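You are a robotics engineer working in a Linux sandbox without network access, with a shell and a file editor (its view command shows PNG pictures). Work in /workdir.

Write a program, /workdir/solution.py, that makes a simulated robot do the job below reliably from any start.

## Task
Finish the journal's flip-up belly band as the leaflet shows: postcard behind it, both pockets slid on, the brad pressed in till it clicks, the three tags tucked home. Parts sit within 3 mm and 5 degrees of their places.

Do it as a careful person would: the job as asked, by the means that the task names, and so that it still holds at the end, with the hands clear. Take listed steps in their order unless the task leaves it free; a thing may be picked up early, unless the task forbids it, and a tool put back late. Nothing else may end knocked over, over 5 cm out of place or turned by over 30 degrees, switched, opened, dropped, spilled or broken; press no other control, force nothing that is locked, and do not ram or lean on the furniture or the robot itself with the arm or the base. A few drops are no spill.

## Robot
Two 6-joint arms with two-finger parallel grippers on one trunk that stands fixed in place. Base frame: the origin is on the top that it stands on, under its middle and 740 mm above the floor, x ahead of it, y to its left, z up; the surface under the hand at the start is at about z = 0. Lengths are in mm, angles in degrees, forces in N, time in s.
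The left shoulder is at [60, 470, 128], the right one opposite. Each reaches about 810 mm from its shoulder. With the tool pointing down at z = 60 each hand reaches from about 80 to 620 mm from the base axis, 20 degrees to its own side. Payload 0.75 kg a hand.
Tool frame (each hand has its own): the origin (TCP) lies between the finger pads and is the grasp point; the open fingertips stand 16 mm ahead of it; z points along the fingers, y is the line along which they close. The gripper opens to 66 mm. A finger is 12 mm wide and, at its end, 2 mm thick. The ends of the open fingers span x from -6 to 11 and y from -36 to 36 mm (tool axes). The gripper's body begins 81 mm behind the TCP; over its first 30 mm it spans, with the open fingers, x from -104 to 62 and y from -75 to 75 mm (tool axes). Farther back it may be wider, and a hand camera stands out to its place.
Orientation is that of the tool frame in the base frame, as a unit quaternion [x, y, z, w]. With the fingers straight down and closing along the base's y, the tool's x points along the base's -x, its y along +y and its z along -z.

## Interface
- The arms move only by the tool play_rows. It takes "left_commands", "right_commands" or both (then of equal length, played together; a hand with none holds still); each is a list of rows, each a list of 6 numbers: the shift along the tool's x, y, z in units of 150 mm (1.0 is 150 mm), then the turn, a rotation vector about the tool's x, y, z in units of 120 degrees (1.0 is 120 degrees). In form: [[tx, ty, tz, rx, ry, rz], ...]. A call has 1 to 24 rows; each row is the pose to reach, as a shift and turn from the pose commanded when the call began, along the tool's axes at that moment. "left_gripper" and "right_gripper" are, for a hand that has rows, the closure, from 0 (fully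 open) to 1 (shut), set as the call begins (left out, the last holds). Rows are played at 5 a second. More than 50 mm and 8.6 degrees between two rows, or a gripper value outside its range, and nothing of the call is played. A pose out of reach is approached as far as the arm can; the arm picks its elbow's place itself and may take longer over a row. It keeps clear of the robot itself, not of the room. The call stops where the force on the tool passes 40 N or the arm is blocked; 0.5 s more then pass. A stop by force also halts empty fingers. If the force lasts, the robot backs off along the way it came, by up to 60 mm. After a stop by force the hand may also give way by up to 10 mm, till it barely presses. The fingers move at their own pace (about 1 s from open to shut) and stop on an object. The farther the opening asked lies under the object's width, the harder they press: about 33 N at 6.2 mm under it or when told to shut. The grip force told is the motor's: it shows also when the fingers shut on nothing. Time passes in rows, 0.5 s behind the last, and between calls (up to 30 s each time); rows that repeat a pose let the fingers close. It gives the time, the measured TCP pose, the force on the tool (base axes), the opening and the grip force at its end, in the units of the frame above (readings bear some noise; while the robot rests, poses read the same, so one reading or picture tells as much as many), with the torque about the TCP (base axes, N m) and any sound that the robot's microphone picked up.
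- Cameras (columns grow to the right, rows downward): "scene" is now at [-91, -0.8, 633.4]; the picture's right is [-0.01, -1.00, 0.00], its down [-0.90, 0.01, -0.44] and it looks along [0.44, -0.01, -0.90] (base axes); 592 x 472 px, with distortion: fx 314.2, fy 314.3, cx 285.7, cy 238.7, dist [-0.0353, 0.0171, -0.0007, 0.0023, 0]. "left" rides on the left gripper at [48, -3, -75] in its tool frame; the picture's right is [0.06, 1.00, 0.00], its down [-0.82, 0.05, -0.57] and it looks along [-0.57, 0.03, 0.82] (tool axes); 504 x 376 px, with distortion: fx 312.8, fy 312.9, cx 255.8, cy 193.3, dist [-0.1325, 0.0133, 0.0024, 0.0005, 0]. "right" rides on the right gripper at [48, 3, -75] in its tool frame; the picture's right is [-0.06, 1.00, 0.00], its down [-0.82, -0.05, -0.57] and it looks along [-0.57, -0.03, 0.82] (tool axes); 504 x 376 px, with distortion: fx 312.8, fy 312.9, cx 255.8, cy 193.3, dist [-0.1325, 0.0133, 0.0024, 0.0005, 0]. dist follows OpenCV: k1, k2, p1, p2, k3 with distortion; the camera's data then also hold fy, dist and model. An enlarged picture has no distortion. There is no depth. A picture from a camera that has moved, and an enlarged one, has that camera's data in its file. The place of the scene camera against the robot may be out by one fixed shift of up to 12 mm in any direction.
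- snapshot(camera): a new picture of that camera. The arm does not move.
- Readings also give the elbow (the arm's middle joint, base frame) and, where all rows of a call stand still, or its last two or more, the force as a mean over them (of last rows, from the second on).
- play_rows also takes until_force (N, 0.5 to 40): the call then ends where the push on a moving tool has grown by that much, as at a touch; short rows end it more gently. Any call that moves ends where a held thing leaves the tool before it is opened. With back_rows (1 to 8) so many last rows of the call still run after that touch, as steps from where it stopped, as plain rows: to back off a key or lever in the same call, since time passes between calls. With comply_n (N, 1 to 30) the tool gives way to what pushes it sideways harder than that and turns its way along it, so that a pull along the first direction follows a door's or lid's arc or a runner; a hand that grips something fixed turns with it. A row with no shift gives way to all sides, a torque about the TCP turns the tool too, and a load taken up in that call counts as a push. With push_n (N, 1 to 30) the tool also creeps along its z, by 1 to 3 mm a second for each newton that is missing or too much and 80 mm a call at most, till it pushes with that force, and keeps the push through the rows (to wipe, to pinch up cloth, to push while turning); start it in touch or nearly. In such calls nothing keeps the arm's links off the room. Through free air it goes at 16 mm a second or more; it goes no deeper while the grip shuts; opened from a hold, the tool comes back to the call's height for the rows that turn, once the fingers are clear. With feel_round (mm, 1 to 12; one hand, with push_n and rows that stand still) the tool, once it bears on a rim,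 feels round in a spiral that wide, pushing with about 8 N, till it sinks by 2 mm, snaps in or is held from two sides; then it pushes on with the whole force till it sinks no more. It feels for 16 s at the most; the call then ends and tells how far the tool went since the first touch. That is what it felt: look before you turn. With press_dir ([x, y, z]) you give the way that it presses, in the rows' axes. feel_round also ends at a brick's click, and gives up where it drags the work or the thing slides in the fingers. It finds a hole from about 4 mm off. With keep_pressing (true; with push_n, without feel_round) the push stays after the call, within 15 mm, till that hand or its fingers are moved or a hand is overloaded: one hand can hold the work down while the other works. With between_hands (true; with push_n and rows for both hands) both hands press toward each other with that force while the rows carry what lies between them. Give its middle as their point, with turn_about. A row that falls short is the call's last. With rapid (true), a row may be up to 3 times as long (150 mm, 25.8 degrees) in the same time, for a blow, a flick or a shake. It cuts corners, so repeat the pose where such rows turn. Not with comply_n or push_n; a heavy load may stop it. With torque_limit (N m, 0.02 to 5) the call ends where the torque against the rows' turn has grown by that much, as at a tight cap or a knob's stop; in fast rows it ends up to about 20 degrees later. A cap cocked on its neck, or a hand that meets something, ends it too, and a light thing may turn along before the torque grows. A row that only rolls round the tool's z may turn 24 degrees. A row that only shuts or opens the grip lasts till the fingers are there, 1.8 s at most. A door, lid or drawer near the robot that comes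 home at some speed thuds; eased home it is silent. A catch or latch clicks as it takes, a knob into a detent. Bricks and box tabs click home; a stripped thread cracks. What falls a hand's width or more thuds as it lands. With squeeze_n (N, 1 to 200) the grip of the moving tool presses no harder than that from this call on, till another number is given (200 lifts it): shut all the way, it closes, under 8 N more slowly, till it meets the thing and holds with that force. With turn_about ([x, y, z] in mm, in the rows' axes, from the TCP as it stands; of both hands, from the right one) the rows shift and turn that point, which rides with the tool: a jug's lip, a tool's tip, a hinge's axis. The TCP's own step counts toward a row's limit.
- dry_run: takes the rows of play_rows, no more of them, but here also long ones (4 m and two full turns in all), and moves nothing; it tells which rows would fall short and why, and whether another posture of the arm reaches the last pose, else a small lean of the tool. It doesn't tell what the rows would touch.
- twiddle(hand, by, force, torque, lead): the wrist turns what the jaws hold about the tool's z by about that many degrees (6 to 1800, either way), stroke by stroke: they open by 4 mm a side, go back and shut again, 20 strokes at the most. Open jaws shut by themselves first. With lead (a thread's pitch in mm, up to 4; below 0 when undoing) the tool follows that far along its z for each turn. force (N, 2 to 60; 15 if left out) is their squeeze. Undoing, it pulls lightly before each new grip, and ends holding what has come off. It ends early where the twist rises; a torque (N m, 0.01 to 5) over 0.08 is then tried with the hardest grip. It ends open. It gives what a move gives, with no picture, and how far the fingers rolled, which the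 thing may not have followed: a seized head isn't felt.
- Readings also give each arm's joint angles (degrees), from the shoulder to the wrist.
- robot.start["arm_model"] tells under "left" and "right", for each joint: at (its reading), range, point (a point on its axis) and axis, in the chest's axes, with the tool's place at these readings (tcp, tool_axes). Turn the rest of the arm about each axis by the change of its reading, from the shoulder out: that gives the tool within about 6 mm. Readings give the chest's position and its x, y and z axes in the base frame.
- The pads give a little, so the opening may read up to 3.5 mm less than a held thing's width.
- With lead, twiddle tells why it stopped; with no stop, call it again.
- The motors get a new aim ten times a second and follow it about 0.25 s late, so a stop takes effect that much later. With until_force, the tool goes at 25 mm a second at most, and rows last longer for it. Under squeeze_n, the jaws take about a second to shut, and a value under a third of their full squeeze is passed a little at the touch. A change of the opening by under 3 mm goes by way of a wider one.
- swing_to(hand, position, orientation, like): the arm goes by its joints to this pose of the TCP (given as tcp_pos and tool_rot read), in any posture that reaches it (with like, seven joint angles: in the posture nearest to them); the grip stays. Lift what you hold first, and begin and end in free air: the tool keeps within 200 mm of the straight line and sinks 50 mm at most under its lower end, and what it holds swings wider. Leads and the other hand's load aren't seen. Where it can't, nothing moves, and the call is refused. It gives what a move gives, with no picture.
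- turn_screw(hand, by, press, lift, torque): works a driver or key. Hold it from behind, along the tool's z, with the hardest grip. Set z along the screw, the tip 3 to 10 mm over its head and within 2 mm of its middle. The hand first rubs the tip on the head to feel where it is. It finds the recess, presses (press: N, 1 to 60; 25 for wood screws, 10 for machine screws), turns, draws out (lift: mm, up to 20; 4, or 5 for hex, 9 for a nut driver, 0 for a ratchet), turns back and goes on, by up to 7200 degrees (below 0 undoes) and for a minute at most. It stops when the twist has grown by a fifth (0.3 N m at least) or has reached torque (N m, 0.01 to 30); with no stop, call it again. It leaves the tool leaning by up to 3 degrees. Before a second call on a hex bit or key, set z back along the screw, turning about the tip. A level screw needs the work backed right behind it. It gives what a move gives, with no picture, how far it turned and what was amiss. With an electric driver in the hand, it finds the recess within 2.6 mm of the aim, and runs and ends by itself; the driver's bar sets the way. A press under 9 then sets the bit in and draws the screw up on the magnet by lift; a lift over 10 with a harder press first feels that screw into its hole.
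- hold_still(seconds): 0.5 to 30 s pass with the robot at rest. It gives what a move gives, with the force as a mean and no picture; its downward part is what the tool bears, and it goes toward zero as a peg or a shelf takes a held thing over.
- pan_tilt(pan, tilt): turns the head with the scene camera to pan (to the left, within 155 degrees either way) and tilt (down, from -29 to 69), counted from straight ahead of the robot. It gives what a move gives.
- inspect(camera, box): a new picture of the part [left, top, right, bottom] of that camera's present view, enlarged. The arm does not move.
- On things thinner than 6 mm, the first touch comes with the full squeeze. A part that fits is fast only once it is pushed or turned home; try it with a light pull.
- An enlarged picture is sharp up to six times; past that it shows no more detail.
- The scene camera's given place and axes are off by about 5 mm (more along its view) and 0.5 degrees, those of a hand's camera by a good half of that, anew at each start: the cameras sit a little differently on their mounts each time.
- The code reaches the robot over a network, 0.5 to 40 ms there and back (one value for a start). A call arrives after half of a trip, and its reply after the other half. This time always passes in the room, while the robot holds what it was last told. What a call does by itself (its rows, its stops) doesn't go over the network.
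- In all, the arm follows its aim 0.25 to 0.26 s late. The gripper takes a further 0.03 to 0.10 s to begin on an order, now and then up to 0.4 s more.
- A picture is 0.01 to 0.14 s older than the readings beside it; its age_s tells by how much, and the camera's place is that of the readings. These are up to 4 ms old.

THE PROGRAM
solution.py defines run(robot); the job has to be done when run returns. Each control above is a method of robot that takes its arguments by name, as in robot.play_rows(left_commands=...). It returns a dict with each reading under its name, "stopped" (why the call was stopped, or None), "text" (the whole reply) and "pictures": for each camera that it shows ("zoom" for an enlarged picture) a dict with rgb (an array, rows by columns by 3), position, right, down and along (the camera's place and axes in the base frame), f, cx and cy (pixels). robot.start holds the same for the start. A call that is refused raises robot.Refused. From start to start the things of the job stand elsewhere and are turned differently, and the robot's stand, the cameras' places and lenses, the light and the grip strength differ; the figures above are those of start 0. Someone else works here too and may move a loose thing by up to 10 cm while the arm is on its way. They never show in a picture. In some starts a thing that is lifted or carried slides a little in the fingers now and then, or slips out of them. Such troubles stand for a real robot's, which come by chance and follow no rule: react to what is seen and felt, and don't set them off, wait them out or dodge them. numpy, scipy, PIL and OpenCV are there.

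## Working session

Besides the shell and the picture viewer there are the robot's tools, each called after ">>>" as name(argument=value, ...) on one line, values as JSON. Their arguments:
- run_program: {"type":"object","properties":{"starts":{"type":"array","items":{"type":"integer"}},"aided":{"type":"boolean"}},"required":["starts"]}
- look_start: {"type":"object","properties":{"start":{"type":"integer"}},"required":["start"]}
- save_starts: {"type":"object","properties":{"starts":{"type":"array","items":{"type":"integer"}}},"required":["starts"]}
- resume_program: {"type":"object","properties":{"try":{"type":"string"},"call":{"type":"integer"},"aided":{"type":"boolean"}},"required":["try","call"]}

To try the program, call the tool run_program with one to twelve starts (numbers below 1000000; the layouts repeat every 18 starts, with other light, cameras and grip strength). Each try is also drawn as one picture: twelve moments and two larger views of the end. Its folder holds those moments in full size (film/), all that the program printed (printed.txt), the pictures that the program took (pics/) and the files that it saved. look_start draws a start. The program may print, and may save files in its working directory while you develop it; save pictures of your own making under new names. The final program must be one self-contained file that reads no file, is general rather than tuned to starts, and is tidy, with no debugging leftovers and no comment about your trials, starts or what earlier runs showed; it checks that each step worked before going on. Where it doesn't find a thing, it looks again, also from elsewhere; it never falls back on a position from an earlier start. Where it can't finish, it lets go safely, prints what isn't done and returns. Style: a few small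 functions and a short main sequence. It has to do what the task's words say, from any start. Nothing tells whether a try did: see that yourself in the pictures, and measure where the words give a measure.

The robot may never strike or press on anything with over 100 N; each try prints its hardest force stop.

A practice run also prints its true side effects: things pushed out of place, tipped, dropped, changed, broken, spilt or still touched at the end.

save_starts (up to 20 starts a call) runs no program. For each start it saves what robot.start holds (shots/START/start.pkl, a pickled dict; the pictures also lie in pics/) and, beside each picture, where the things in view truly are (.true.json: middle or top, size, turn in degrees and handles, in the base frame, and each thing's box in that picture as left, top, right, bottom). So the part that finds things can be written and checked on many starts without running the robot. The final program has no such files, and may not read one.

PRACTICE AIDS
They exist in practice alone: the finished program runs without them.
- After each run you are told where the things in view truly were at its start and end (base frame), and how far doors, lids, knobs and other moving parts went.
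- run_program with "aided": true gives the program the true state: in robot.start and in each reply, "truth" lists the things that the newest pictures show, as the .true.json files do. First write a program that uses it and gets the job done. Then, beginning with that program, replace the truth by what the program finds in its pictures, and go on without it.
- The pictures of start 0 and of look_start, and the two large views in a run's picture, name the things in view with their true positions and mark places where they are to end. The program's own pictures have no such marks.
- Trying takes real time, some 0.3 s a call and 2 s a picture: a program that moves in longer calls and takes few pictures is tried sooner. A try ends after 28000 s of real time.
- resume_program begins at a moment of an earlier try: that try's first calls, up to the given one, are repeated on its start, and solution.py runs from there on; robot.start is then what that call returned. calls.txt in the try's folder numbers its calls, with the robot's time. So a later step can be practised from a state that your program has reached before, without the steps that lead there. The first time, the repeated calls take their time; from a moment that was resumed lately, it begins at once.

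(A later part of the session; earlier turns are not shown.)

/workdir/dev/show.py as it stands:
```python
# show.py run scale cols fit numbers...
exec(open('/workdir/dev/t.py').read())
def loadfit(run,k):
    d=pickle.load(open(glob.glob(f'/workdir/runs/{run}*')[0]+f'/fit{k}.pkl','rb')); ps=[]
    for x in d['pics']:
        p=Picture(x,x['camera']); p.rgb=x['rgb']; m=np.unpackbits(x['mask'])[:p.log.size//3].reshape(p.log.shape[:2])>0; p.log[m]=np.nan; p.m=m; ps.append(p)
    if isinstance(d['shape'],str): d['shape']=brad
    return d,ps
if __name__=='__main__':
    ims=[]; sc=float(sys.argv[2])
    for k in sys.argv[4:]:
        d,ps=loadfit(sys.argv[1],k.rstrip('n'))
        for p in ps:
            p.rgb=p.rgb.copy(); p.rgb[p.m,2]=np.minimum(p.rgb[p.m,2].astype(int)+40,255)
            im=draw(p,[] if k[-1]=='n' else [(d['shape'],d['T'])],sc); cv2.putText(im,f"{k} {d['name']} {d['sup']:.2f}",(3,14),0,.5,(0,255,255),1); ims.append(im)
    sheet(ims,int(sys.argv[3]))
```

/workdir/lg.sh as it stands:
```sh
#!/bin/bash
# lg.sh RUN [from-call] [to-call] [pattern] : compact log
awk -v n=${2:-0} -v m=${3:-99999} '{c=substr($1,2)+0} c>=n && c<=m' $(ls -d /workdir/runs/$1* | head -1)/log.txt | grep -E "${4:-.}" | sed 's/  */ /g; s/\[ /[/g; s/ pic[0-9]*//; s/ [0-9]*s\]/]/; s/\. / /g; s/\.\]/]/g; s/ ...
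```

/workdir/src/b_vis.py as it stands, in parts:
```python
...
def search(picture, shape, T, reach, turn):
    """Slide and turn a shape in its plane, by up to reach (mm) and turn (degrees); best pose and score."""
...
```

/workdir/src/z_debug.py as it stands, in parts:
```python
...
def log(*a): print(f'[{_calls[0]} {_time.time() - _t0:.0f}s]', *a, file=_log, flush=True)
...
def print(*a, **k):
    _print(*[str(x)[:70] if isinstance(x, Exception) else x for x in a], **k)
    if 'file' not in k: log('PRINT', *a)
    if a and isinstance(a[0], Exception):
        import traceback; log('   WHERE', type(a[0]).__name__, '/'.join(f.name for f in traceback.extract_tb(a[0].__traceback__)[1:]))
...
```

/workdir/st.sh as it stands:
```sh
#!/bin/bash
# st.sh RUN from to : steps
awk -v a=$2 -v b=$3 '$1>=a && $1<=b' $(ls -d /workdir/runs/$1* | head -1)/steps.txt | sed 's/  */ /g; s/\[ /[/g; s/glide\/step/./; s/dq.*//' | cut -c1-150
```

```bash
cd /workdir; ./lg.sh 057_start180 726 836 'fit|PRINT|true' | cut -c1-140; ./st.sh 057_start180 745 835 | cut -c1-130
```

```text
[728] true striped [291.0, -166.0, 21.0] -98.0 1 [15.0, 27.0]
[729] fit250 refit_thick sup 0.94 at [282.7 85.4 -0 -102.2 0 0 ] d [0.3 -0.3 -0 0 -0 -0.1]
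[731] fit251 look_for striped tag sup 0.73 at [290.8 -168.6 16 -97 -0.7 0.3] d [-0.4 0.1 0.6 -0.5 0.1 -0.4]
[731] fit252 look_for striped tag sup 0.79 at [295.6 -170.2 8.6 -98.2 -2.6 1.4] d [0.2 -0.1 -0.2 -0.3 -0.1 -0.2]
[733] fit253 refit_thick sup 0.92 at [282.7 85.4 -0.1 -102.2 0 0 ] d [0.1 -0 -0.1 0 -0 0 ]
[734] fit254 gauge blue pocket sup 0.70 at [231.5 35.7 24.5 -102.3 0 0.1] d [-0 -0 0 -0 -0 0.1]
[736] fit255 observe journal sup 0.87 at [281.3 85.9 0.2 -102.2 0 0 ] d [-1.5 0.5 0.3 0 -0 0 ]
[737] fit256 observe blue pocket sup 0.73 at [231.6 35.9 24.1 -102.4 0.2 0.1] d [1.6 -0.2 -0.7 0.1 -0.1 -0.1]
[740] fit257 observe striped tag sup 0.73 at [290.1 -169.8 14.5 -97.7 -2.4 1.7] d [-5.4 0.4 6 0.1 -0.3 0.5]
[742] fit258 observe striped tag sup 0.68 at [289.7 -169.4 14.2 -97.5 -1.4 1 ] d [-0.4 0.4 -0.3 1.1 0.6 0.2]
[743] fit259 observe striped tag sup 0.71 at [289.3 -170.4 15.1 -97.2 -0.4 -0.8] d [-0 0 0.1 -0.4 0.6 -0.1]
[762] PRINT the striped tag is not in the fingers
[768] true striped [292.0, -174.0, 19.0] -102.0 8 [8.0, 30.0]
[768] true dotted [270.0, -245.0, 20.0] -97.0 0 [15.0, 26.0]
[768] true ephemera board [297.0, -205.0, 10.0] -94.0 0 [0.0, 20.0]
[769] fit260 refit_thick sup 0.92 at [282.7 85.5 -0 -102.2 0 0 ] d [-0.2 -0.2 -0 0 -0 0 ]
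[771] fit261 look_for striped tag sup 0.56 at [292.4 -174.2 14.7 -108 0.7 -1 ] d [0.2 -0.1 -0.2 0.9 0.6 0.2]
[771] fit262 look_for striped tag sup 0.63 at [301.4 -178.6 0.1 -105.3 3.1 1.5] d [0.3 0.2 -0 2.5 -1.8 1.7]
[771] fit263 look_for striped tag sup 0.83 at [295.4 -175.6 9.9 -102.2 8 -0.2] d [-0.1 0.1 0.2 0.1 -0.1 0.1]
[773] fit264 refit_thick sup 1.00 at [298.4 -207.1 -2.4 -94.4 0.1 0.1] d [-1.5 0.1 -2.4 0.1 -0.1 0.3]
[775] fit265 refit_thick sup 0.93 at [282.7 85.4 -0 -102.2 0 0 ] d [0 -0.1 -0 0 -0 -0 ]
[776] fit266 gauge blue pocket sup 0.71 at [231.5 35.7 24.6 -102.3 0 0 ] d [0 -0 0 -0 -0 0.2]
[778] fit267 observe journal sup 0.87 at [281.6 85.9 0.1 -102.1 0 0 ] d [-1.1 0.5 0.2 0 -0 0.1]
[779] fit268 observe blue pocket sup 0.73 at [231.6 35.9 24.1 -102.4 0.1 0.1] d [1.2 -0.3 -0.7 0 -0 -0.2]
[782] fit269 observe striped tag sup 0.80 at [291.4 -176.1 12.3 -102.3 8.1 -0.2] d [-4 -0.5 2.4 0.1 -0 -0.1]
[784] fit270 observe striped tag sup 0.71 at [291 -175.9 12.1 -102.2 8.6 -0.5] d [-0.4 0.2 -0.2 0.5 0.2 0.2]
[793] PRINT the right hand has met something
[797] true striped [287.0, -197.0, 19.0] -102.0 9 [8.0, 30.0]
[797] true dotted [265.0, -268.0, 20.0] -95.0 0 [15.0, 26.0]
[797] true ephemera board [291.0, -229.0, 10.0] -93.0 0 [0.0, 20.0]
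[798] fit271 refit_thick sup 0.92 at [282.7 85.5 -0.1 -102.2 0 0 ] d [-0.1 -0.2 -0.1 0 -0 -0 ]
[800] fit272 look_for striped tag sup 0.58 at [287.3 -196.7 14.3 -107.1 0.8 -0.5] d [0.3 -0.1 -0.5 0.8 0.1 0.4]
[800] fit273 look_for striped tag sup 0.67 at [295.8 -201.5 0.4 -105.3 2.2 1 ] d [0 0.2 0.2 1.9 -1.1 1.3]
[800] fit274 look_for striped tag sup 0.80 at [289.2 -198.3 10.9 -101.4 8 -0.2] d [-0.2 0.1 0.3 -0 0 -0 ]
[802] fit275 refit_thick sup 1.00 at [293.1 -230.9 -2.4 -93.6 0.2 0.1] d [2.8 0.7 -2.4 0.2 -0.1 0.8]
[804] fit276 refit_thick sup 0.92 at [282.7 85.4 -0.1 -102.2 0 0 ] d [0 -0.1 -0.1 0 -0 -0 ]
[805] fit277 gauge blue pocket sup 0.71 at [231.5 35.7 24.5 -102.3 0 0.1] d [-0 0 0 0 -0 0.1]
[807] fit278 observe journal sup 0.86 at [281 85.6 0.2 -102.1 0 0 ] d [-1.7 0.2 0.2 0 -0 0 ]
[808] fit279 observe blue pocket sup 0.73 at [231.3 35.7 24.1 -102.4 0.1 0.1] d [1.5 -0.2 -0.7 0.1 -0.1 -0.2]
[811] fit280 observe striped tag sup 0.76 at [285.8 -199 12.1 -101.4 8.1 -0.2] d [-3.4 -0.7 1.2 0.2 -0 0 ]
[813] fit281 observe striped tag sup 0.73 at [285.4 -199.2 12.8 -101.4 8.4 -0.7] d [-0.5 -0.2 0.7 0.4 0.4 0.1]
745 r . at [285.4 -197. 35. -7.6 -1.6 -2.1] w 27.9 g 0 F [-0.1 1. 1.4] err [-0.4 -0.3 0.5] 
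746 r . at [286.7 -196.6 30.9 -7.5 -1.3 -1.3] w 27.9 g 0 F [-0.1 0.9 1.8] err [0.8 0.2 0.5] 
747 r . at [286.2 -196.7 27.6 -7.5 -1.2 -1.4] w 27.9 g 0 F [0.4 0.2 1.3] err [-0.1 0.1 0.5] 
748 r . at [286.2 -196.9 24.5 -7.4 -0.9 -1.3] w 27.6 g 0 F [-0.2 -0.8 6.5] err [0.3 0. 1.1] 
749 r . at [286.1 -196.7 24.5 -7.3 -0.9 -1.3] w 27.6 g 0 F [-0.4 0.8 6. ] err [0.2 0.2 1.1] 
750 r . at [286.1 -196.3 24.3 -7.3 -0.9 -1.3] w 27.6 g 0 F [-0.2 0.7 6.8] err [0.1 0.6 0.9] 
751 r . at [286.1 -196.2 24.2 -7.3 -0.9 -1.2] w 27.6 g 0 F [0.4 1.3 7.5] err [0.2 0.7 0.8] 
752 r . at [286.1 -196.2 24.2 -7.3 -0.9 -1.2] w 27.6 g 0 F [1.1 0.3 7.4] err [0.2 0.7 0.8] 
753 r . at [286.1 -196.3 24.1 -7.5 -1. -1.3] w 27.6 g 0 F [-1.4 0.2 6.6] err [0.2 0.6 0.7] 
754 r . at [286.2 -196.4 24.2 -7.4 -1.1 -1.4] w 27.6 g 0 F [-2.3 0. 6.2] err [0.2 0.5 0.8] 
755 r . at [286.6 -193.5 23.2 -7.5 -1.2 -0.7] w 27.5 g 0 F [-0.9 4.8 9.3] err [0.6 3.5 2.8] 
756 r . at [285.9 -196.9 18.4 -7.4 -0.9 -1.4] w 27.8 g 0 F [-0.4 2.5 3.4] err [-0.1 0.2 -2. ] 
757 r . at [286. -197.2 18.9 -7.6 -1. -1.5] w 27.9 g 0 F [-0.7 1.3 -3. ] err [0. -0.2 -1.5] 
758 r take/grip at [286.9 -197.5 21.7 -7.6 -1.2 -1.5] w 0.0 g 13 F [-1.1 -1.8 -2.5]
759 r . at [287. -198.6 22.4 -7.5 -1.2 -1.9] w 0.0 g 13 F [0.7 0.1 -4. ] err [0.1 -1.1 -3.4] 
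760 r . at [286.3 -199.2 26.5 -7.5 -1.2 -2. ] w 0.0 g 13 F [1.2 0.2 -2.4] err [-0.6 -1.6 -3.2] 
761 r . at [286.6 -199.2 30.3 -7.6 -1.2 -2. ] w 0.0 g 12 F [-0.4 -0.2 -2.7] err [-0.3 -1.7 -3.4] 
762 r lift/move at [286.6 -199.5 40.6 -7.7 -1.2 -2. ] w 0.0 g 13 F [0.1 -0.1 -3.1]
763 r release/grip at [286.7 -199.3 41.2 -7.7 -1.3 -1.9] w 14.0 g 0 F [1.1 0.1 -2.3]
764 r release/move at [287.2 -199.5 65. -7.9 -1.3 -2.1] w 14.0 g 0 F [0.1 1. -2.9]
765 r release/grip at [287.5 -198.8 65.7 -7.9 -1.3 -1.9] w 65.6 g 0 F [-0.4 0.6 -2.9]
766 r park/move at [288. -198.8 73.8 -8. -1.3 -2. ] w 65.6 g 0 F [0.1 -0.1 -2.5]
767 r park/move at [192.7 -429.8 250.4 29.7 -0. 0.1] w 65.6 g 0 F [0.7 0.9 -1.9]
777 r hop/move at [222.9 -5.1 85.1 -12.5 -0.3 -0.1] w 65.6 g 0 F [-0.4 -2. -0.1]
780 r hop/move at [289.4 -210.2 76.1 -12.2 0.1 8. ] w 65.6 g 0 F [2.3 3.1 0.2]
781 r hop/move at [288.9 -210.3 61.8 -12. 0.1 8. ] w 65.6 g 0 F [0.2 0.3 1. ]
783 r take/move at [285.6 -207.3 32.1 -12.3 0.3 7.9] w 65.6 g 0 F [1.1 -0.1 2.2]
785 r take/grip at [284.7 -207.2 30.7 -12.5 0.2 7.9] w 27.8 g 0 F [0.7 -0.7 1.7]
786 r . at [285. -206.3 27.2 -12.4 0.4 8.3] w 27.8 g 0 F [-0.7 0.6 4.5] err [0.2 -0.1 0.2] 
787 r . at [285.2 -202.6 25.9 -12.2 0.4 9.1] w 27.1 g 0 F [0.5 2.6 7. ] err [0.3 2.6 2.7] 
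788 r . at [286.1 -203.9 24.1 -12.2 0.3 8.8] w 27.6 g 0 F [0.2 3.5 5.4] err [1.3 1.3 0.9] 
789 r . at [286. -204. 24. -12.3 0.3 8.8] w 27.2 g 0 F [2.2 3.5 4.6] err [1.2 1.2 0.8] 
790 r . at [286. -204.1 24. -12.3 0.3 8.8] w 27.2 g 0 F [2.3 4.6 4.5] err [1.1 1.1 0.7] 
791 r . at [285.7 -204.3 23.9 -12.3 0.3 8.8] w 27.0 g 0 F [4.4 7. 6.7] err [0.9 0.9 0.6] 
792 r . at [285.5 -203.6 23.5 -11.8 0.3 9.1] w 27.2 g 0 F [-0.4 1.7 12.3] err [0.1 0.7 3.4] 
793 r . at [286.2 -201.2 20.9 -11.9 0.1 9.5] w 26.8 g 0 F [2. 5.2 11.4] err [1.1 3. 4.6] 
794 r clear_hands/grip at [287.5 -198.2 24.5 -12.2 0. 10.1] w 65.5 g 0 F [1. 4. 7.]
795 r park/move at [286. -200.5 74.4 -12.2 0.2 9.6] w 66.0 g 0 F [-0.1 -0.4 -3. ]
796 r park/move at [189. -430.1 249.2 29.8 0.6 0.6] w 66.0 g 0 F [0.8 0.3 -2.2]
806 r hop/move at [221.1 -7. 84.3 -12.3 0.1 -0.6] w 66.0 g 0 F [-2.1 -5.8 -0.5]
809 r hop/move at [280.9 -233.3 75. -11.3 0.7 7.4] w 66.0 g 0 F [2.8 3.2 0.3]
810 r hop/move at [280.7 -233.4 61.1 -11.5 0.5 7.8] w 66.0 g 0 F [-0.5 0.4 2.5]
812 r take/move at [279.3 -230.9 31.5 -11.3 0.6 7.9] w 66.0 g 0 F [0.7 0.4 1.3]
814 r take/grip at [278.4 -230.8 30.3 -11.4 0.7 7.7] w 27.9 g 0 F [-0.1 -0.1 0.7]
815 r . at [278.3 -230.3 27.5 -11.2 1. 8.1] w 27.9 g 0 F [0.2 1.4 1.9] err [-0.7 -0.6 0.3] 
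816 r . at [278.8 -226.8 25.7 -11.5 1. 8.7] w 27.3 g 0 F [-0.8 2.9 6.6] err [-0.9 1.8 1.7] 
817 r . at [278.9 -226.8 25.7 -11.4 1.1 8.8] w 27.3 g 0 F [-2.5 3.3 6.6] err [-0.8 1.8 1.7] 
818 r . at [278.9 -226.8 25.6 -11.4 1.1 8.8] w 27.2 g 0 F [-0.8 2.1 8.2] err [-0.8 1.8 1.6] 
819 r . at [279.2 -227.1 25.2 -11.5 1. 8.8] w 27.3 g 0 F [-0.2 2.4 6.2] err [-0.4 1.6 1.2] 
820 r . at [279.6 -227.9 24.2 -11.7 0.8 8.5] w 27.3 g 0 F [-0.1 2.3 7.2] err [-0. 0.8 0.2] 
821 r . at [281. -226.2 22.8 -11.5 0.6 8.9] w 27.3 g 0 F [1.5 2.7 9.4] err [1.3 1.5 2.2] 
822 r . at [280.7 -225.8 19.8 -11.2 0.5 9. ] w 27.4 g 0 F [1.2 0.7 14.5] err [1. 1.8 2.7] 
823 r . at [278.4 -230.6 13.9 -11.2 0.7 7.7] w 27.7 g 0 F [0.7 2.2 3.6] err [-1.4 -3. -3.2] 
824 r . at [278.5 -230.6 14.1 -11.1 0.9 7.8] w 27.7 g 0 F [-0.8 1.5 -2.5] err [-1.3 -3. -3. ] 
825 r . at [279.6 -229.1 15.4 -11.2 0.8 8.1] w 28.0 g 0 F [1.5 0.8 -1.5] err [-0.2 -1.5 -1.7] 
826 r . at [279.7 -228.3 16. -11.1 0.7 8.2] w 28.0 g 0 F [0.4 0.1 -1.7] err [-0.1 -0.7 -1.1] 
827 r . at [279.8 -228.2 16.2 -11.5 0.8 8.2] w 28.0 g 0 F [1.5 1.7 -2.2] err [-0. -0.6 -0.9] 
828 r . at [279.7 -228. 16.4 -11. 0.7 8.3] w 28.0 g 0 F [0.5 1.1 -2.4] err [-0.1 -0.4 -0.7] 
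829 r . at [279.1 -226.9 14.7 -11.5 0.8 8.3] w 28.0 g 0 F [1.7 -0.5 2.1] err [-0.7 0.3 0.6] 
830 r . at [279.4 -226.5 14.3 -11.4 0.7 8.5] w 28.0 g 0 F [1.1 1.2 4.4] err [-0.4 0.7 0.2] 
831 r take/grip at [279.3 -227.5 13.5 -11.3 0.8 8.6] w 14.2 g 12 F [0.1 0.8 7.7]
832 r take/grip at [279.4 -227.4 13.5 -11.3 0.7 8.6] w 14.2 g 13 F [0. 0.9 7.8]
833 r . at [278.5 -228.2 16.7 -11.3 0.8 8.6] w 14.2 g 13 F [-0.4 -0.3 -3.8] err [-0.9 -0.7 -0.8] 
834 r . at [278.2 -228.7 20.8 -11.2 0.8 8.5] w 14.2 g 13 F [0.6 0.4 -2.9] err [-1.2 -1.3 -0.7] 
835 r . at [278.6 -228.6 24.3 -11.4 0.8 8.5] w 14.2 g 13 F [0.3 0. -3.9] err [-0.8 -1.2 -1.2] 
```

```bash
cd /workdir; python dev/show.py 057_start180 1 2 258 259 269 270; python -c "
from PIL import Image; print(Image.open('pics/a.png').size)"
```

```text
(1008, 752)
```

View /workdir/pics/a.png

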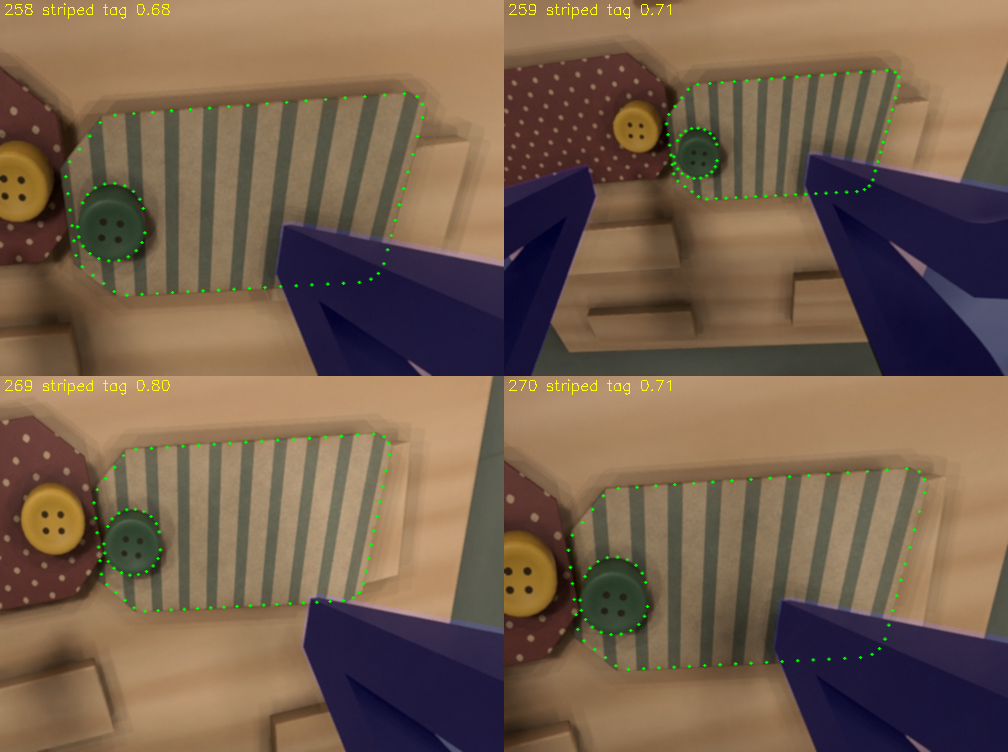

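```bash
cd /workdir; cat > dev/bradstat.py <<'EOF'
import glob,re,numpy as np
T=[];F=[]
for f in sorted(glob.glob('runs/0[4-9]*/log.txt')):
    true=None
    for l in open(f):
        if 'TRUTH0' in l:
            m=re.search(r"'brass brad': \(\[([^\]]*)\]",l)
            if m: true=np.array(eval(m[1]))
        m=re.search(r'true brass brad \[([^\]]*)\]',l)
        if m: true=np.array(eval(m[1]))
        m=re.search(r'BRAD 2 sup ([\d.]+) \(array\(\[([^\]]*)\]',l)
        if m and true is not None:
            p=np.array(eval(m[2])); d=np.linalg.norm((p-true)[:2])
            (T if d<25 else F).append((float(m[1]),f.split('/')[1],p.round().tolist(),round(d)))
print(len(T),len(F))
for x in sorted(T)[:25]: print('T',x)
for x in sorted(F)[::-1][:20]: print('F',x)
EOF
python dev/bradstat.py; ./st.sh 057_start187 755 770
```

```text
178 147
T (0.35, '049_start16', [138.0, -85.0, 16.0], 6)
T (0.42, '061_start205', [186.0, -239.0, 19.0], 3)
T (0.43, '050_start115', [125.0, 28.0, 16.0], 21)
T (0.47, '050_start115', [120.0, 56.0, -4.0], 10)
T (0.51, '050_start115', [121.0, 53.0, -2.0], 8)
T (0.55, '050_start115', [121.0, 54.0, -2.0], 9)
T (0.56, '046_start7', [128.0, -90.0, 15.0], 10)
T (0.57, '046_start7', [125.0, -89.0, 14.0], 13)
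T (0.57, '050_start8', [203.0, 8.0, 30.0], 7)
T (0.57, '057_start187', [124.0, -4.0, 11.0], 8)
T (0.58, '050_start115', [121.0, 54.0, -2.0], 9)
T (0.59, '046_start7', [125.0, -88.0, 12.0], 13)
T (0.59, '057_start187', [125.0, -0.0, 10.0], 10)
T (0.61, '046_start3', [196.0, -55.0, 14.0], 8)
T (0.64, '046_start7', [134.0, -88.0, 11.0], 6)
T (0.64, '057_start194', [125.0, -123.0, 17.0], 24)
T (0.65, '049_start2', [146.0, 30.0, 34.0], 7)
T (0.65, '050_start115', [121.0, 48.0, 2.0], 6)
T (0.66, '046_start3', [197.0, -56.0, 14.0], 7)
T (0.66, '050_start8', [199.0, 9.0, 34.0], 5)
T (0.67, '050_start8', [199.0, 9.0, 34.0], 4)
T (0.68, '053_start124', [161.0, 58.0, 28.0], 7)
T (0.69, '046_start3', [193.0, -54.0, 16.0], 12)
T (0.7, '046_start7', [124.0, -89.0, 14.0], 15)
T (0.7, '057_start187', [124.0, -0.0, 10.0], 10)
F (0.6, '057_start187', [135.0, 23.0, 11.0], 35)
F (0.57, '043_start7', [615.0, 88.0, 17.0], 525)
F (0.57, '043_start7', [596.0, 95.0, 40.0], 512)
F (0.51, '046_start1', [288.0, -141.0, 21.0], 118)
F (0.46, '057_start197', [169.0, -43.0, 10.0], 82)
F (0.44, '050_start115', [276.0, 57.0, 24.0], 161)
F (0.44, '046_start16', [339.0, -150.0, 18.0], 385)
F (0.43, '049_start2', [324.0, -27.0, 28.0], 182)
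F (0.43, '049_start16', [325.0, -25.0, 25.0], 201)
F (0.43, '043_start7', [499.0, 300.0, 23.0], 584)
F (0.42, '049_start2', [164.0, -8.0, 8.0], 80)
F (0.42, '049_start16', [326.0, -18.0, 29.0], 204)
F (0.42, '049_start16', [326.0, -18.0, 29.0], 204)
F (0.42, '046_start16', [150.0, 102.0, 25.0], 306)
F (0.42, '046_start1', [150.0, 11.0, 23.0], 109)
F (0.41, '057_start187', [262.0, 75.0, 5.0], 166)
F (0.41, '050_start115', [275.0, 58.0, 23.0], 160)
F (0.41, '050_start115', [258.0, 61.0, 10.0], 144)
F (0.41, '050_start115', [258.0, 60.0, 11.0], 144)
F (0.41, '049_start2', [324.0, -27.0, 28.0], 182)
756 r hop/move at [126. -35.2 74.2 97.8 -34.8 -0.1] w 65.5 g 0 F [0.5 0.9 -2.7]
757 r hop/move at [143.7 -4.5 76.1 174.5 -19.7 -0.2] w 65.5 g 0 F [-1.6 -5.1 -0.1]
758 r hop/move at [144.5 -4.1 58.1 174.7 -19.6 -0.2] w 65.5 g 0 F [0.5 0.1 2.2]
761 r take/move at [133.3 0.7 30.5 174.8 -19.8 -0.6] w 64.7 g 0 F [3. -1.8 13. ]
764 r take/grip at [131.2 3.6 30.6 174.9 -20.1 -1.2] w 28.2 g 1 F [1.1 0.9 6.2]
765 r . at [131.2 3.8 30.5 174.9 -20.1 -1.2] w 27.8 g 0 F [-0.1 -2.7 6.8] err [0.5 1.6 3.9] 
766 r . at [131.3 4.1 30.3 174.9 -20.1 -1.4] w 27.2 g 0 F [1.8 -3.4 15.8] err [1. 3.2 7.8] 
767 r clear_hands/grip at [130.5 2.7 30.2 175. -20.3 -1.3] w 65.1 g 0 F [0.8 -4.3 16.1]
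768 r park/move at [129.4 0.9 74.8 175.2 -20.1 -1.2] w 66.3 g 0 F [0.8 0.3 -2. ]
770 r park/move at [190.8 -430.5 247.8 30. 0.1 0.6] w 66.3 g 0 F [-0.9 0.8 -1.6]
```

```bash
cd /workdir; ./lg.sh 061_start205 0 99999 'PRINT|WHERE|BRAD|PLAN|true brass|NOTE|CHECKPOINT (rose2|brad)|observe brad|check brad' | sed -n 1,70p; for s in 200 208 211 198 213; do echo == $s; ./lg.sh 061_start$s 0 99999 'PRINT|WHERE' | grep -v END; done
```

```text
[95] true brass brad [142.0, -237.0, 19.0] 174.0 140 [5.0, 33.0]
[319] CHECKPOINT rose2
[329] true brass brad [185.0, -236.0, 16.0] -107.0 92 [5.0, 27.0]
[336] BRAD 2 sup 0.42 (array([186.3, -238.8, 18.9]), 132, 54)
[349] BRAD 2 sup 0.79 (array([189.8, -238.4, 17.2]), 92, -16)
[349] PLAN right take [191 -239 16 164 -48 0] put [150 14 34 -50 44 -0] tilt 0
[353] fit140 observe brad sup 0.75 at [185.9 -236.8 15.2 -16.3 -88 -179.5] d [-3.9 1.6 -2 0 0 0 ]
[355] fit141 observe brad sup 0.57 at [193.4 -238.9 15.2 -16.4 -88 -179.5] d [3.3 -0.8 -1.8 0 0 0 ]
[355] fit142 observe brad sup 0.53 at [193.7 -238.9 15.3 -16.6 -87.8 -179.3] d [3.6 -0.9 -1.8 0 0.1 -0 ]
[355] fit143 observe brad sup 0.54 at [193.6 -238.9 15.3 -16.5 -87.8 -179.4] d [-0.1 0 -0 0 0 0 ]
[355] fit144 observe brad sup 0.56 at [193.6 -238.9 15.3 -16.3 -87.4 -179.4] d [3.5 -0.9 -1.8 0.2 0.5 0.2]
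[355] fit145 observe brad sup 0.50 at [193.1 -238.7 15.1 -17.2 -87.3 -178.6] d [-0.4 0.2 -0.2 0.1 0.1 -0.1]
[366] PRINT the right hand has met something
[366] WHERE Trouble finish/press_brad/pick_up_brad/take/glide/step
[371] true brass brad [185.0, -235.0, 16.0] -107.0 92 [5.0, 27.0]
[387] BRAD 2 sup 0.71 (array([189.9, -238.5, 17.6]), 90, -11)
[387] PLAN right take [192 -239 16 -11 -20 0] put [173 -178 21 -45 -20 -0] tilt 90
[392] fit151 observe brad sup 0.73 at [192.3 -239.4 13.3 -9.6 89.9 1.9] d [2.4 -0.9 -4.3 0 0.1 -0.1]
[394] fit152 observe brad sup 0.74 at [192.2 -239.2 13.8 -6.9 89.8 4.9] d [3.1 -0.5 -3.6 0 -0 -0.2]
[407] true brass brad [185.0, -235.0, 38.0] -101.0 90 [28.0, 49.0]
[407] fit153 check brad sup 0.82 at [190.1 -238.2 38.6 4.1 89.1 16 ] d [0.8 -0.4 -1.3 -0.1 -0.6 -0 ]
[411] true brass brad [167.0, -171.0, 32.0] -134.0 91 [21.0, 43.0]
[411] fit154 check brad sup 1.00 at [172.2 -176.4 31.4 -44.5 89.9 0.1] d [1.2 -1.3 -1.5 -0.2 -0.2 0 ]
[420] true brass brad [168.0, -172.0, 23.0] -135.0 92 [12.0, 34.0]
[434] BRAD 2 sup 0.89 (array([172.5, -176.3, 23.6]), 92, -43)
[434] PLAN right take [173 -177 22 137 -48 0] put [150 14 33 -49 44 0] tilt 0
[438] fit160 observe brad sup 1.00 at [170 -173.1 22.4 -44.3 -88.3 -179.3] d [-2.6 3.2 -1.2 0 0 -0 ]
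[440] fit161 observe brad sup 0.96 at [170.1 -173.1 22.7 -44.5 -88.3 -179 ] d [-2.3 2.5 -1.2 0 0 0 ]
[454] true brass brad [167.0, -173.0, 45.0] -135.0 92 [34.0, 56.0]
[454] fit162 check brad sup 0.68 at [171.6 -176.5 45.3 -14 -88.4 150.1] d [-0.3 0.4 -0.2 -0 -0 0 ]
[460] true brass brad [148.0, 14.0, 51.0] 68.0 1 [40.0, 61.0]
[460] fit163 check brad sup 0.54 at [151.1 12.7 55 -49.4 -0.2 0.3] d [-0.1 -0 -0 -0 0 -0 ]
[460] fit164 check brad sup 0.81 at [148.4 15.3 45.1 -49.4 -0.2 0.3] d [-2.7 2.6 -9.9 -0 0 0 ]
[460] fit165 check brad sup 0.82 at [148.3 15.4 44.6 -49.4 -0.2 0.3] d [-0.1 0.1 -0.6 -0 0 -0 ]
[465] true brass brad [150.0, 15.0, 45.0] 67.0 1 [35.0, 56.0]
[465] fit171 check brad sup 0.58 at [152.2 14.7 49.4 -50 -0.1 -0.1] d [-0.6 0.6 0.2 0 0 -0 ]
[465] fit172 check brad sup 0.71 at [150.7 15.9 39.6 -50 -0.1 -0.1] d [-2 1.8 -9.6 -0 0 -0 ]
[465] fit173 check brad sup 0.77 at [150.5 16 39 -50 -0.1 -0.1] d [-0.2 0.2 -0.6 -0 0 -0 ]
[474] NOTE {'heard': 'snap'}
[479] CHECKPOINT brad
[480] true brass brad [150.0, 16.0, 29.0] 67.0 0 [18.0, 39.0]
[775] true brass brad [150.0, 15.0, 29.0] 67.0 0 [18.0, 39.0]
[778] true brass brad [150.0, 12.0, 29.0] 67.0 0 [18.0, 39.0]
[828] CHECKPOINT brad2
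[828] PRINT The belly band is finished.
[828] PRINT END fern -1.1,-0.9,0,1; rose -1.2,0.3,0,1; blue -0.3,0.1,0,1; brass 0.4,-0.1,0,0; kraft -0.0,-0.4,0,2; striped -0.3,1.
== 200
[258] PRINT the right arm was stopped (stopped in row 16 (right hand): the held th
[258] WHERE Trouble finish/place_part/thread_pocket/_ca/carry/hop/move/_pl/play
[770] PRINT The belly band is finished.
== 208
[704] PRINT the dotted tag drags the green pocket along
[704] WHERE Trouble finish/place_part/slide_home
[783] PRINT The belly band is finished.
== 211
[181] PRINT the right arm was stopped (stopped in row 8 (right hand): the held thi
[181] WHERE Trouble finish/place_part/thread_pocket/_ca/carry/hop/move/_pl/play
[756] PRINT The belly band is finished.
== 198
[606] PRINT the fingers do not get down to the dotted tag
[606] WHERE Trouble finish/place_part/take
[784] PRINT The belly band is finished.
== 213
[234] PRINT the right arm was stopped (stopped in row 2 (right hand): the held thi
[234] WHERE Trouble finish/place_part/lift/move/_pl/play
[786] PRINT The belly band is finished.
```

```bash
cd /workdir; ./st.sh 061_start205 320 368; ./lg.sh 061_start208 660 720 'rel|PRINT|true dot|true open|green|LOOK|MIS'; ./st.sh 061_start198 590 607
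```

```text
327 r hop/move at [111.1 -243.6 73.7 10.4 -35.2 -0.6] w 66.1 g 0 F [1. -2.9 -0.8]
328 r hop/move at [111.2 -242.3 54.9 9.9 -35.2 -0.6] w 66.1 g 0 F [-0.3 0.1 3.1]
331 r hop/move at [111.5 -242.9 73.9 9.7 -35.4 -0.6] w 66.1 g 0 F [0.1 0.7 -3.2]
333 r hop/move at [168.7 -259.4 75. 130. -35.2 -0.6] w 66.1 g 0 F [-4. -0.6 -1.3]
334 r hop/move at [168.1 -260.2 55.7 130.2 -35.1 -0.4] w 66.1 g 0 F [1.1 -1.3 2.7]
337 r park/move at [168.8 -259.2 75.9 130.3 -35.2 -0.6] w 66.1 g 0 F [0. 0. -3.3]
338 r park/move at [191.5 -426.8 249.1 30.5 -0.2 0.9] w 66.1 g 0 F [-2.4 -0.6 -2.3]
340 r hop/move at [154.7 -237.8 72.9 1.3 -34.9 -0.7] w 66.1 g 0 F [0.2 -3.2 -0.1]
341 r hop/move at [155.2 -237.4 54.1 0.9 -34.9 -0.1] w 66.1 g 0 F [-0.8 0.1 2.8]
344 r hop/move at [154.1 -236.9 74.6 1.3 -34.6 -0.2] w 66.1 g 0 F [-0.2 0.4 -3.2]
346 r hop/move at [209. -264.3 75.8 121.1 -35.2 -0.3] w 66.1 g 0 F [-3.7 -1.8 -1.1]
347 r hop/move at [207.6 -265. 56. 120.9 -35.1 -0.2] w 66.1 g 0 F [0.2 -0.7 1.7]
350 r hop/move at [207. -263.5 75.3 121. -35.5 -0.3] w 66.1 g 0 F [-0.2 -0.2 -3. ]
351 r hop/move at [227.5 -247. 75.9 164.4 -47.8 -0.7] w 66.1 g 0 F [-3.3 -2. 1.1]
352 r hop/move at [227.2 -247.2 50.3 164.6 -48. -0.7] w 66.1 g 0 F [0.1 0.1 2. ]
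354 r take/move at [204.2 -240.9 28.4 164.6 -48.2 -0.2] w 66.1 g 0 F [0.4 -0.7 1. ]
356 r take/grip at [202.8 -240.8 26.8 164.5 -48.4 -0.3] w 27.9 g 0 F [1.1 -0.1 1.3]
357 r . at [201.5 -240.1 24.3 164.5 -48.3 -0.6] w 27.9 g 0 F [1.2 -0.4 2.1] err [-0.5 0.9 0.8] 
358 r . at [201.3 -239.9 22.6 165. -48.2 -1. ] w 27.9 g 0 F [1.2 -1.4 7.9] err [0.1 1.2 2.3] 
359 r . at [201.1 -239.8 22.5 165.1 -48.2 -1. ] w 27.8 g 0 F [-1. -1.5 10.2] err [-0.1 1.3 2.2] 
360 r . at [201.1 -239.6 22.5 164.8 -48.2 -0.8] w 27.7 g 0 F [-1.9 -1.4 11. ] err [-0.1 1.4 2.2] 
361 r . at [201.1 -239.6 22.5 164.8 -48.2 -0.8] w 27.8 g 0 F [-0.9 -1.9 12.2] err [-0.1 1.5 2.2] 
362 r . at [200.9 -239.5 22.5 164.7 -48.3 -0.8] w 27.8 g 0 F [0.6 -0.6 12.5] err [-0.3 1.6 2.2] 
363 r . at [200.9 -239.4 22.4 164.7 -48.3 -0.8] w 27.8 g 0 F [-0.2 -1.3 14.3] err [-0.3 1.7 2.1] 
364 r . at [200.9 -239.4 22.4 164.8 -48.3 -0.8] w 27.9 g 0 F [-0.3 -1.2 15.6] err [-0.3 1.7 2.1] 
365 r . at [200.6 -238.7 22.1 164.7 -48.3 -0.9] w 27.3 g 0 F [5.3 -3.6 23.3] err [2. 0.8 3.1] 
366 r . at [199.8 -236.4 21.3 165.5 -48.3 -2.2] w 27.6 g 0 F [6.5 -2.9 30.9] err [3.6 3.2 5.7] 
368 r park/move at [191.5 -242.3 61.1 166.3 -48.5 -2.8] w 65.6 g 0 F [-0.4 0.2 -2.1]
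[672] true dotted [159.0, -153.0, 42.0] -135.0 0 [36.0, 47.0]
[677] true dotted [216.0, 248.0, 39.0] -95.0 0 [34.0, 45.0]
[678] true dotted [216.0, 248.0, 39.0] -95.0 1 [34.0, 45.0]
[678] fit285 observe green pocket sup 0.83 at [202.2 180.8 16.2 81.8 0 -0 ] d [1.1 0.6 0 -0 -0 0.6]
[678] rel dotted tag [49.2 -2.3 12.7 3.5 0.3 -0.1] start_tag
[682] true dotted [214.0, 249.0, 32.0] -98.0 2 [25.0, 39.0]
[683] fit287 observe green pocket sup 0.82 at [201.6 180.6 16.2 81 0 -0 ] d [-0.5 -0.3 0 -0 -0 -0.8]
[683] rel dotted tag [49.6 0.1 5.6 1 -1.5 -0.3] start_tag
[692] true dotted [211.0, 236.0, 28.0] -99.0 0 [22.0, 34.0]
[693] true dotted [211.0, 236.0, 28.0] -98.0 0 [22.0, 34.0]
[693] fit289 observe green pocket sup 0.84 at [201.8 181.3 16.2 80.5 0 0 ] d [0.2 0.7 0 -0 0 -0.5]
[693] rel dotted tag [35.7 0.2 -0.1 3.5 -2 0 ] start_tag
[695] true dotted [211.0, 236.0, 28.0] -98.0 0 [23.0, 34.0]
[695] fit291 observe green pocket sup 0.79 at [201.8 181.3 16.2 80.5 0 0 ] d [0 0 0 0 0 0]
[695] rel dotted tag [35.7 0.5 0.1 3.6 -2 0 ] slide_home
[697] true dotted [210.0, 226.0, 27.0] -101.0 2 [21.0, 34.0]
[698] fit293 observe green pocket sup 0.77 at [201.9 181.3 16.2 80.9 0 0 ] d [0.1 -0 0 -0 0 0.4]
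[698] rel dotted tag [25.5 -0.7 -0.3 1.2 -0.5 0.2] slide_home
[700] true open journal [251.0, 100.0, 14.0] -99.0 0 [0.0, 28.0]
[700] true dotted [210.0, 216.0, 27.0] -100.0 2 [21.0, 34.0]
[701] fit295 observe green pocket sup 0.65 at [202.3 178.5 16.2 81.5 0 -0 ] d [0.4 -2.8 0 -0 -0 0.6]
[701] rel dotted tag [18.4 -1.3 -0.3 0.9 -0.6 -0.1] slide_home
[703] true open journal [252.0, 92.0, 14.0] -98.0 0 [0.0, 28.0]
[703] true dotted [209.0, 206.0, 27.0] -100.0 2 [21.0, 34.0]
[704] fit297 observe green pocket sup 0.37 at [202.8 174.7 16.2 81.9 0 -0 ] d [0.4 -3.9 0 -0 -0 0.5]
[704] fit298 observe green pocket sup 0.61 at [202.2 170.3 16.2 82.1 0 -0 ] d [-0.2 -8.2 0 -0 -0 0.7]
[704] fit299 observe green pocket sup 0.61 at [202.2 170.3 16.2 82.1 0 -0 ] d [0 -0 0 -0 -0 0]
[704] rel dotted tag [17.2 -1.6 -0.3 1.3 -0.6 -0.3] slide_home
[704] PRINT the dotted tag drags the green pocket along
[711] true dotted [208.0, 206.0, 27.0] -100.0 0 [22.0, 33.0]
[717] fit308 observe green pocket sup 0.63 at [200.9 165.3 16.2 82.4 -0 0 ] d [0.5 -0.2 -0 0 -0 0 ]
[717] LOOK dotted tag [21.2 -0.6 1.7 -0.7 -1.5 0.6]
[717] MIS dotted tag 21.2
590 l hop/move at [222.5 -103.4 64.5 -49.3 -19.6 0.2] w 65.8 g 0 F [-0.7 0.7 1.1]
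592 l take/move at [235.5 -112.4 38.6 -49.4 -19.7 0.8] w 65.8 g 0 F [-1.7 6.9 -0.6]
594 l take/grip at [236. -113.3 38.7 -49.3 -19.9 0.6] w 28.3 g 0 F [-1.3 4.5 0.1]
595 l . at [237.4 -114.7 35.3 -49.2 -20.1 0.4] w 28.3 g 0 F [0.6 0.5 1.5] err [1.5 -0.8 0.9] 
596 l . at [237.2 -116.5 34.4 -49.2 -20.4 0. ] w 28.3 g 0 F [0.1 -1.5 1.8] err [1.4 -2.2 4.4] 
597 l . at [235.9 -115.3 32. -49.1 -20. -0.1] w 28.3 g 0 F [0.5 -4.2 0.6] err [0.1 -1. 2.1] 
598 l . at [237.1 -114.7 30.5 -49.3 -20.2 0.2] w 28.3 g 0 F [1.4 -5.5 0.6] err [1.3 -0.4 0.5] 
599 l . at [236.4 -115.4 28.5 -49.2 -20.1 -0. ] w 28.3 g 0 F [-1. 7.9 -0.7] err [-0.8 0. 1.5] 
600 l . at [237. -114.6 24.5 -49.3 -19.8 0.2] w 28.3 g 0 F [-1.8 5.8 0.4] err [-0.4 1.5 1.1] 
601 l . at [237.4 -116.6 24.9 -49.3 -20.2 -0.1] w 28.3 g 0 F [-0.1 2.4 0.8] err [0.1 -0.5 1.5] 
602 l . at [237.5 -117.1 24.8 -49.3 -20.4 -0.1] w 28.3 g 0 F [-0.5 -1.3 2.3] err [0.2 -1. 1.4] 
603 l . at [237.9 -116.3 23.4 -49. -19.9 0.1] w 28.3 g 0 F [-0.3 0.1 1.4] err [0.5 -0.2 0. ] 
604 l . at [237.5 -116.1 18.9 -49. -19.9 0.1] w 28.3 g 0 F [-2.3 5.3 1.3] err [-0.5 0.8 -1.7] 
605 l . at [238.7 -119.5 26.7 -48.8 -20.4 -0.1] w 28.3 g 0 F [-0.4 6.9 0.2] err [0.7 -2.6 6.2] 
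606 l . at [238.6 -119.2 25.3 -49. -20.4 -0.1] w 28.3 g 0 F [0.2 -2.6 0.4] err [0.6 -2.3 4.7] 
607 l clear_hands/grip at [237.7 -119.3 24.7 -49. -20.2 -0.3] w 66.0 g 0 F [-0.3 1.1 0.3]
```

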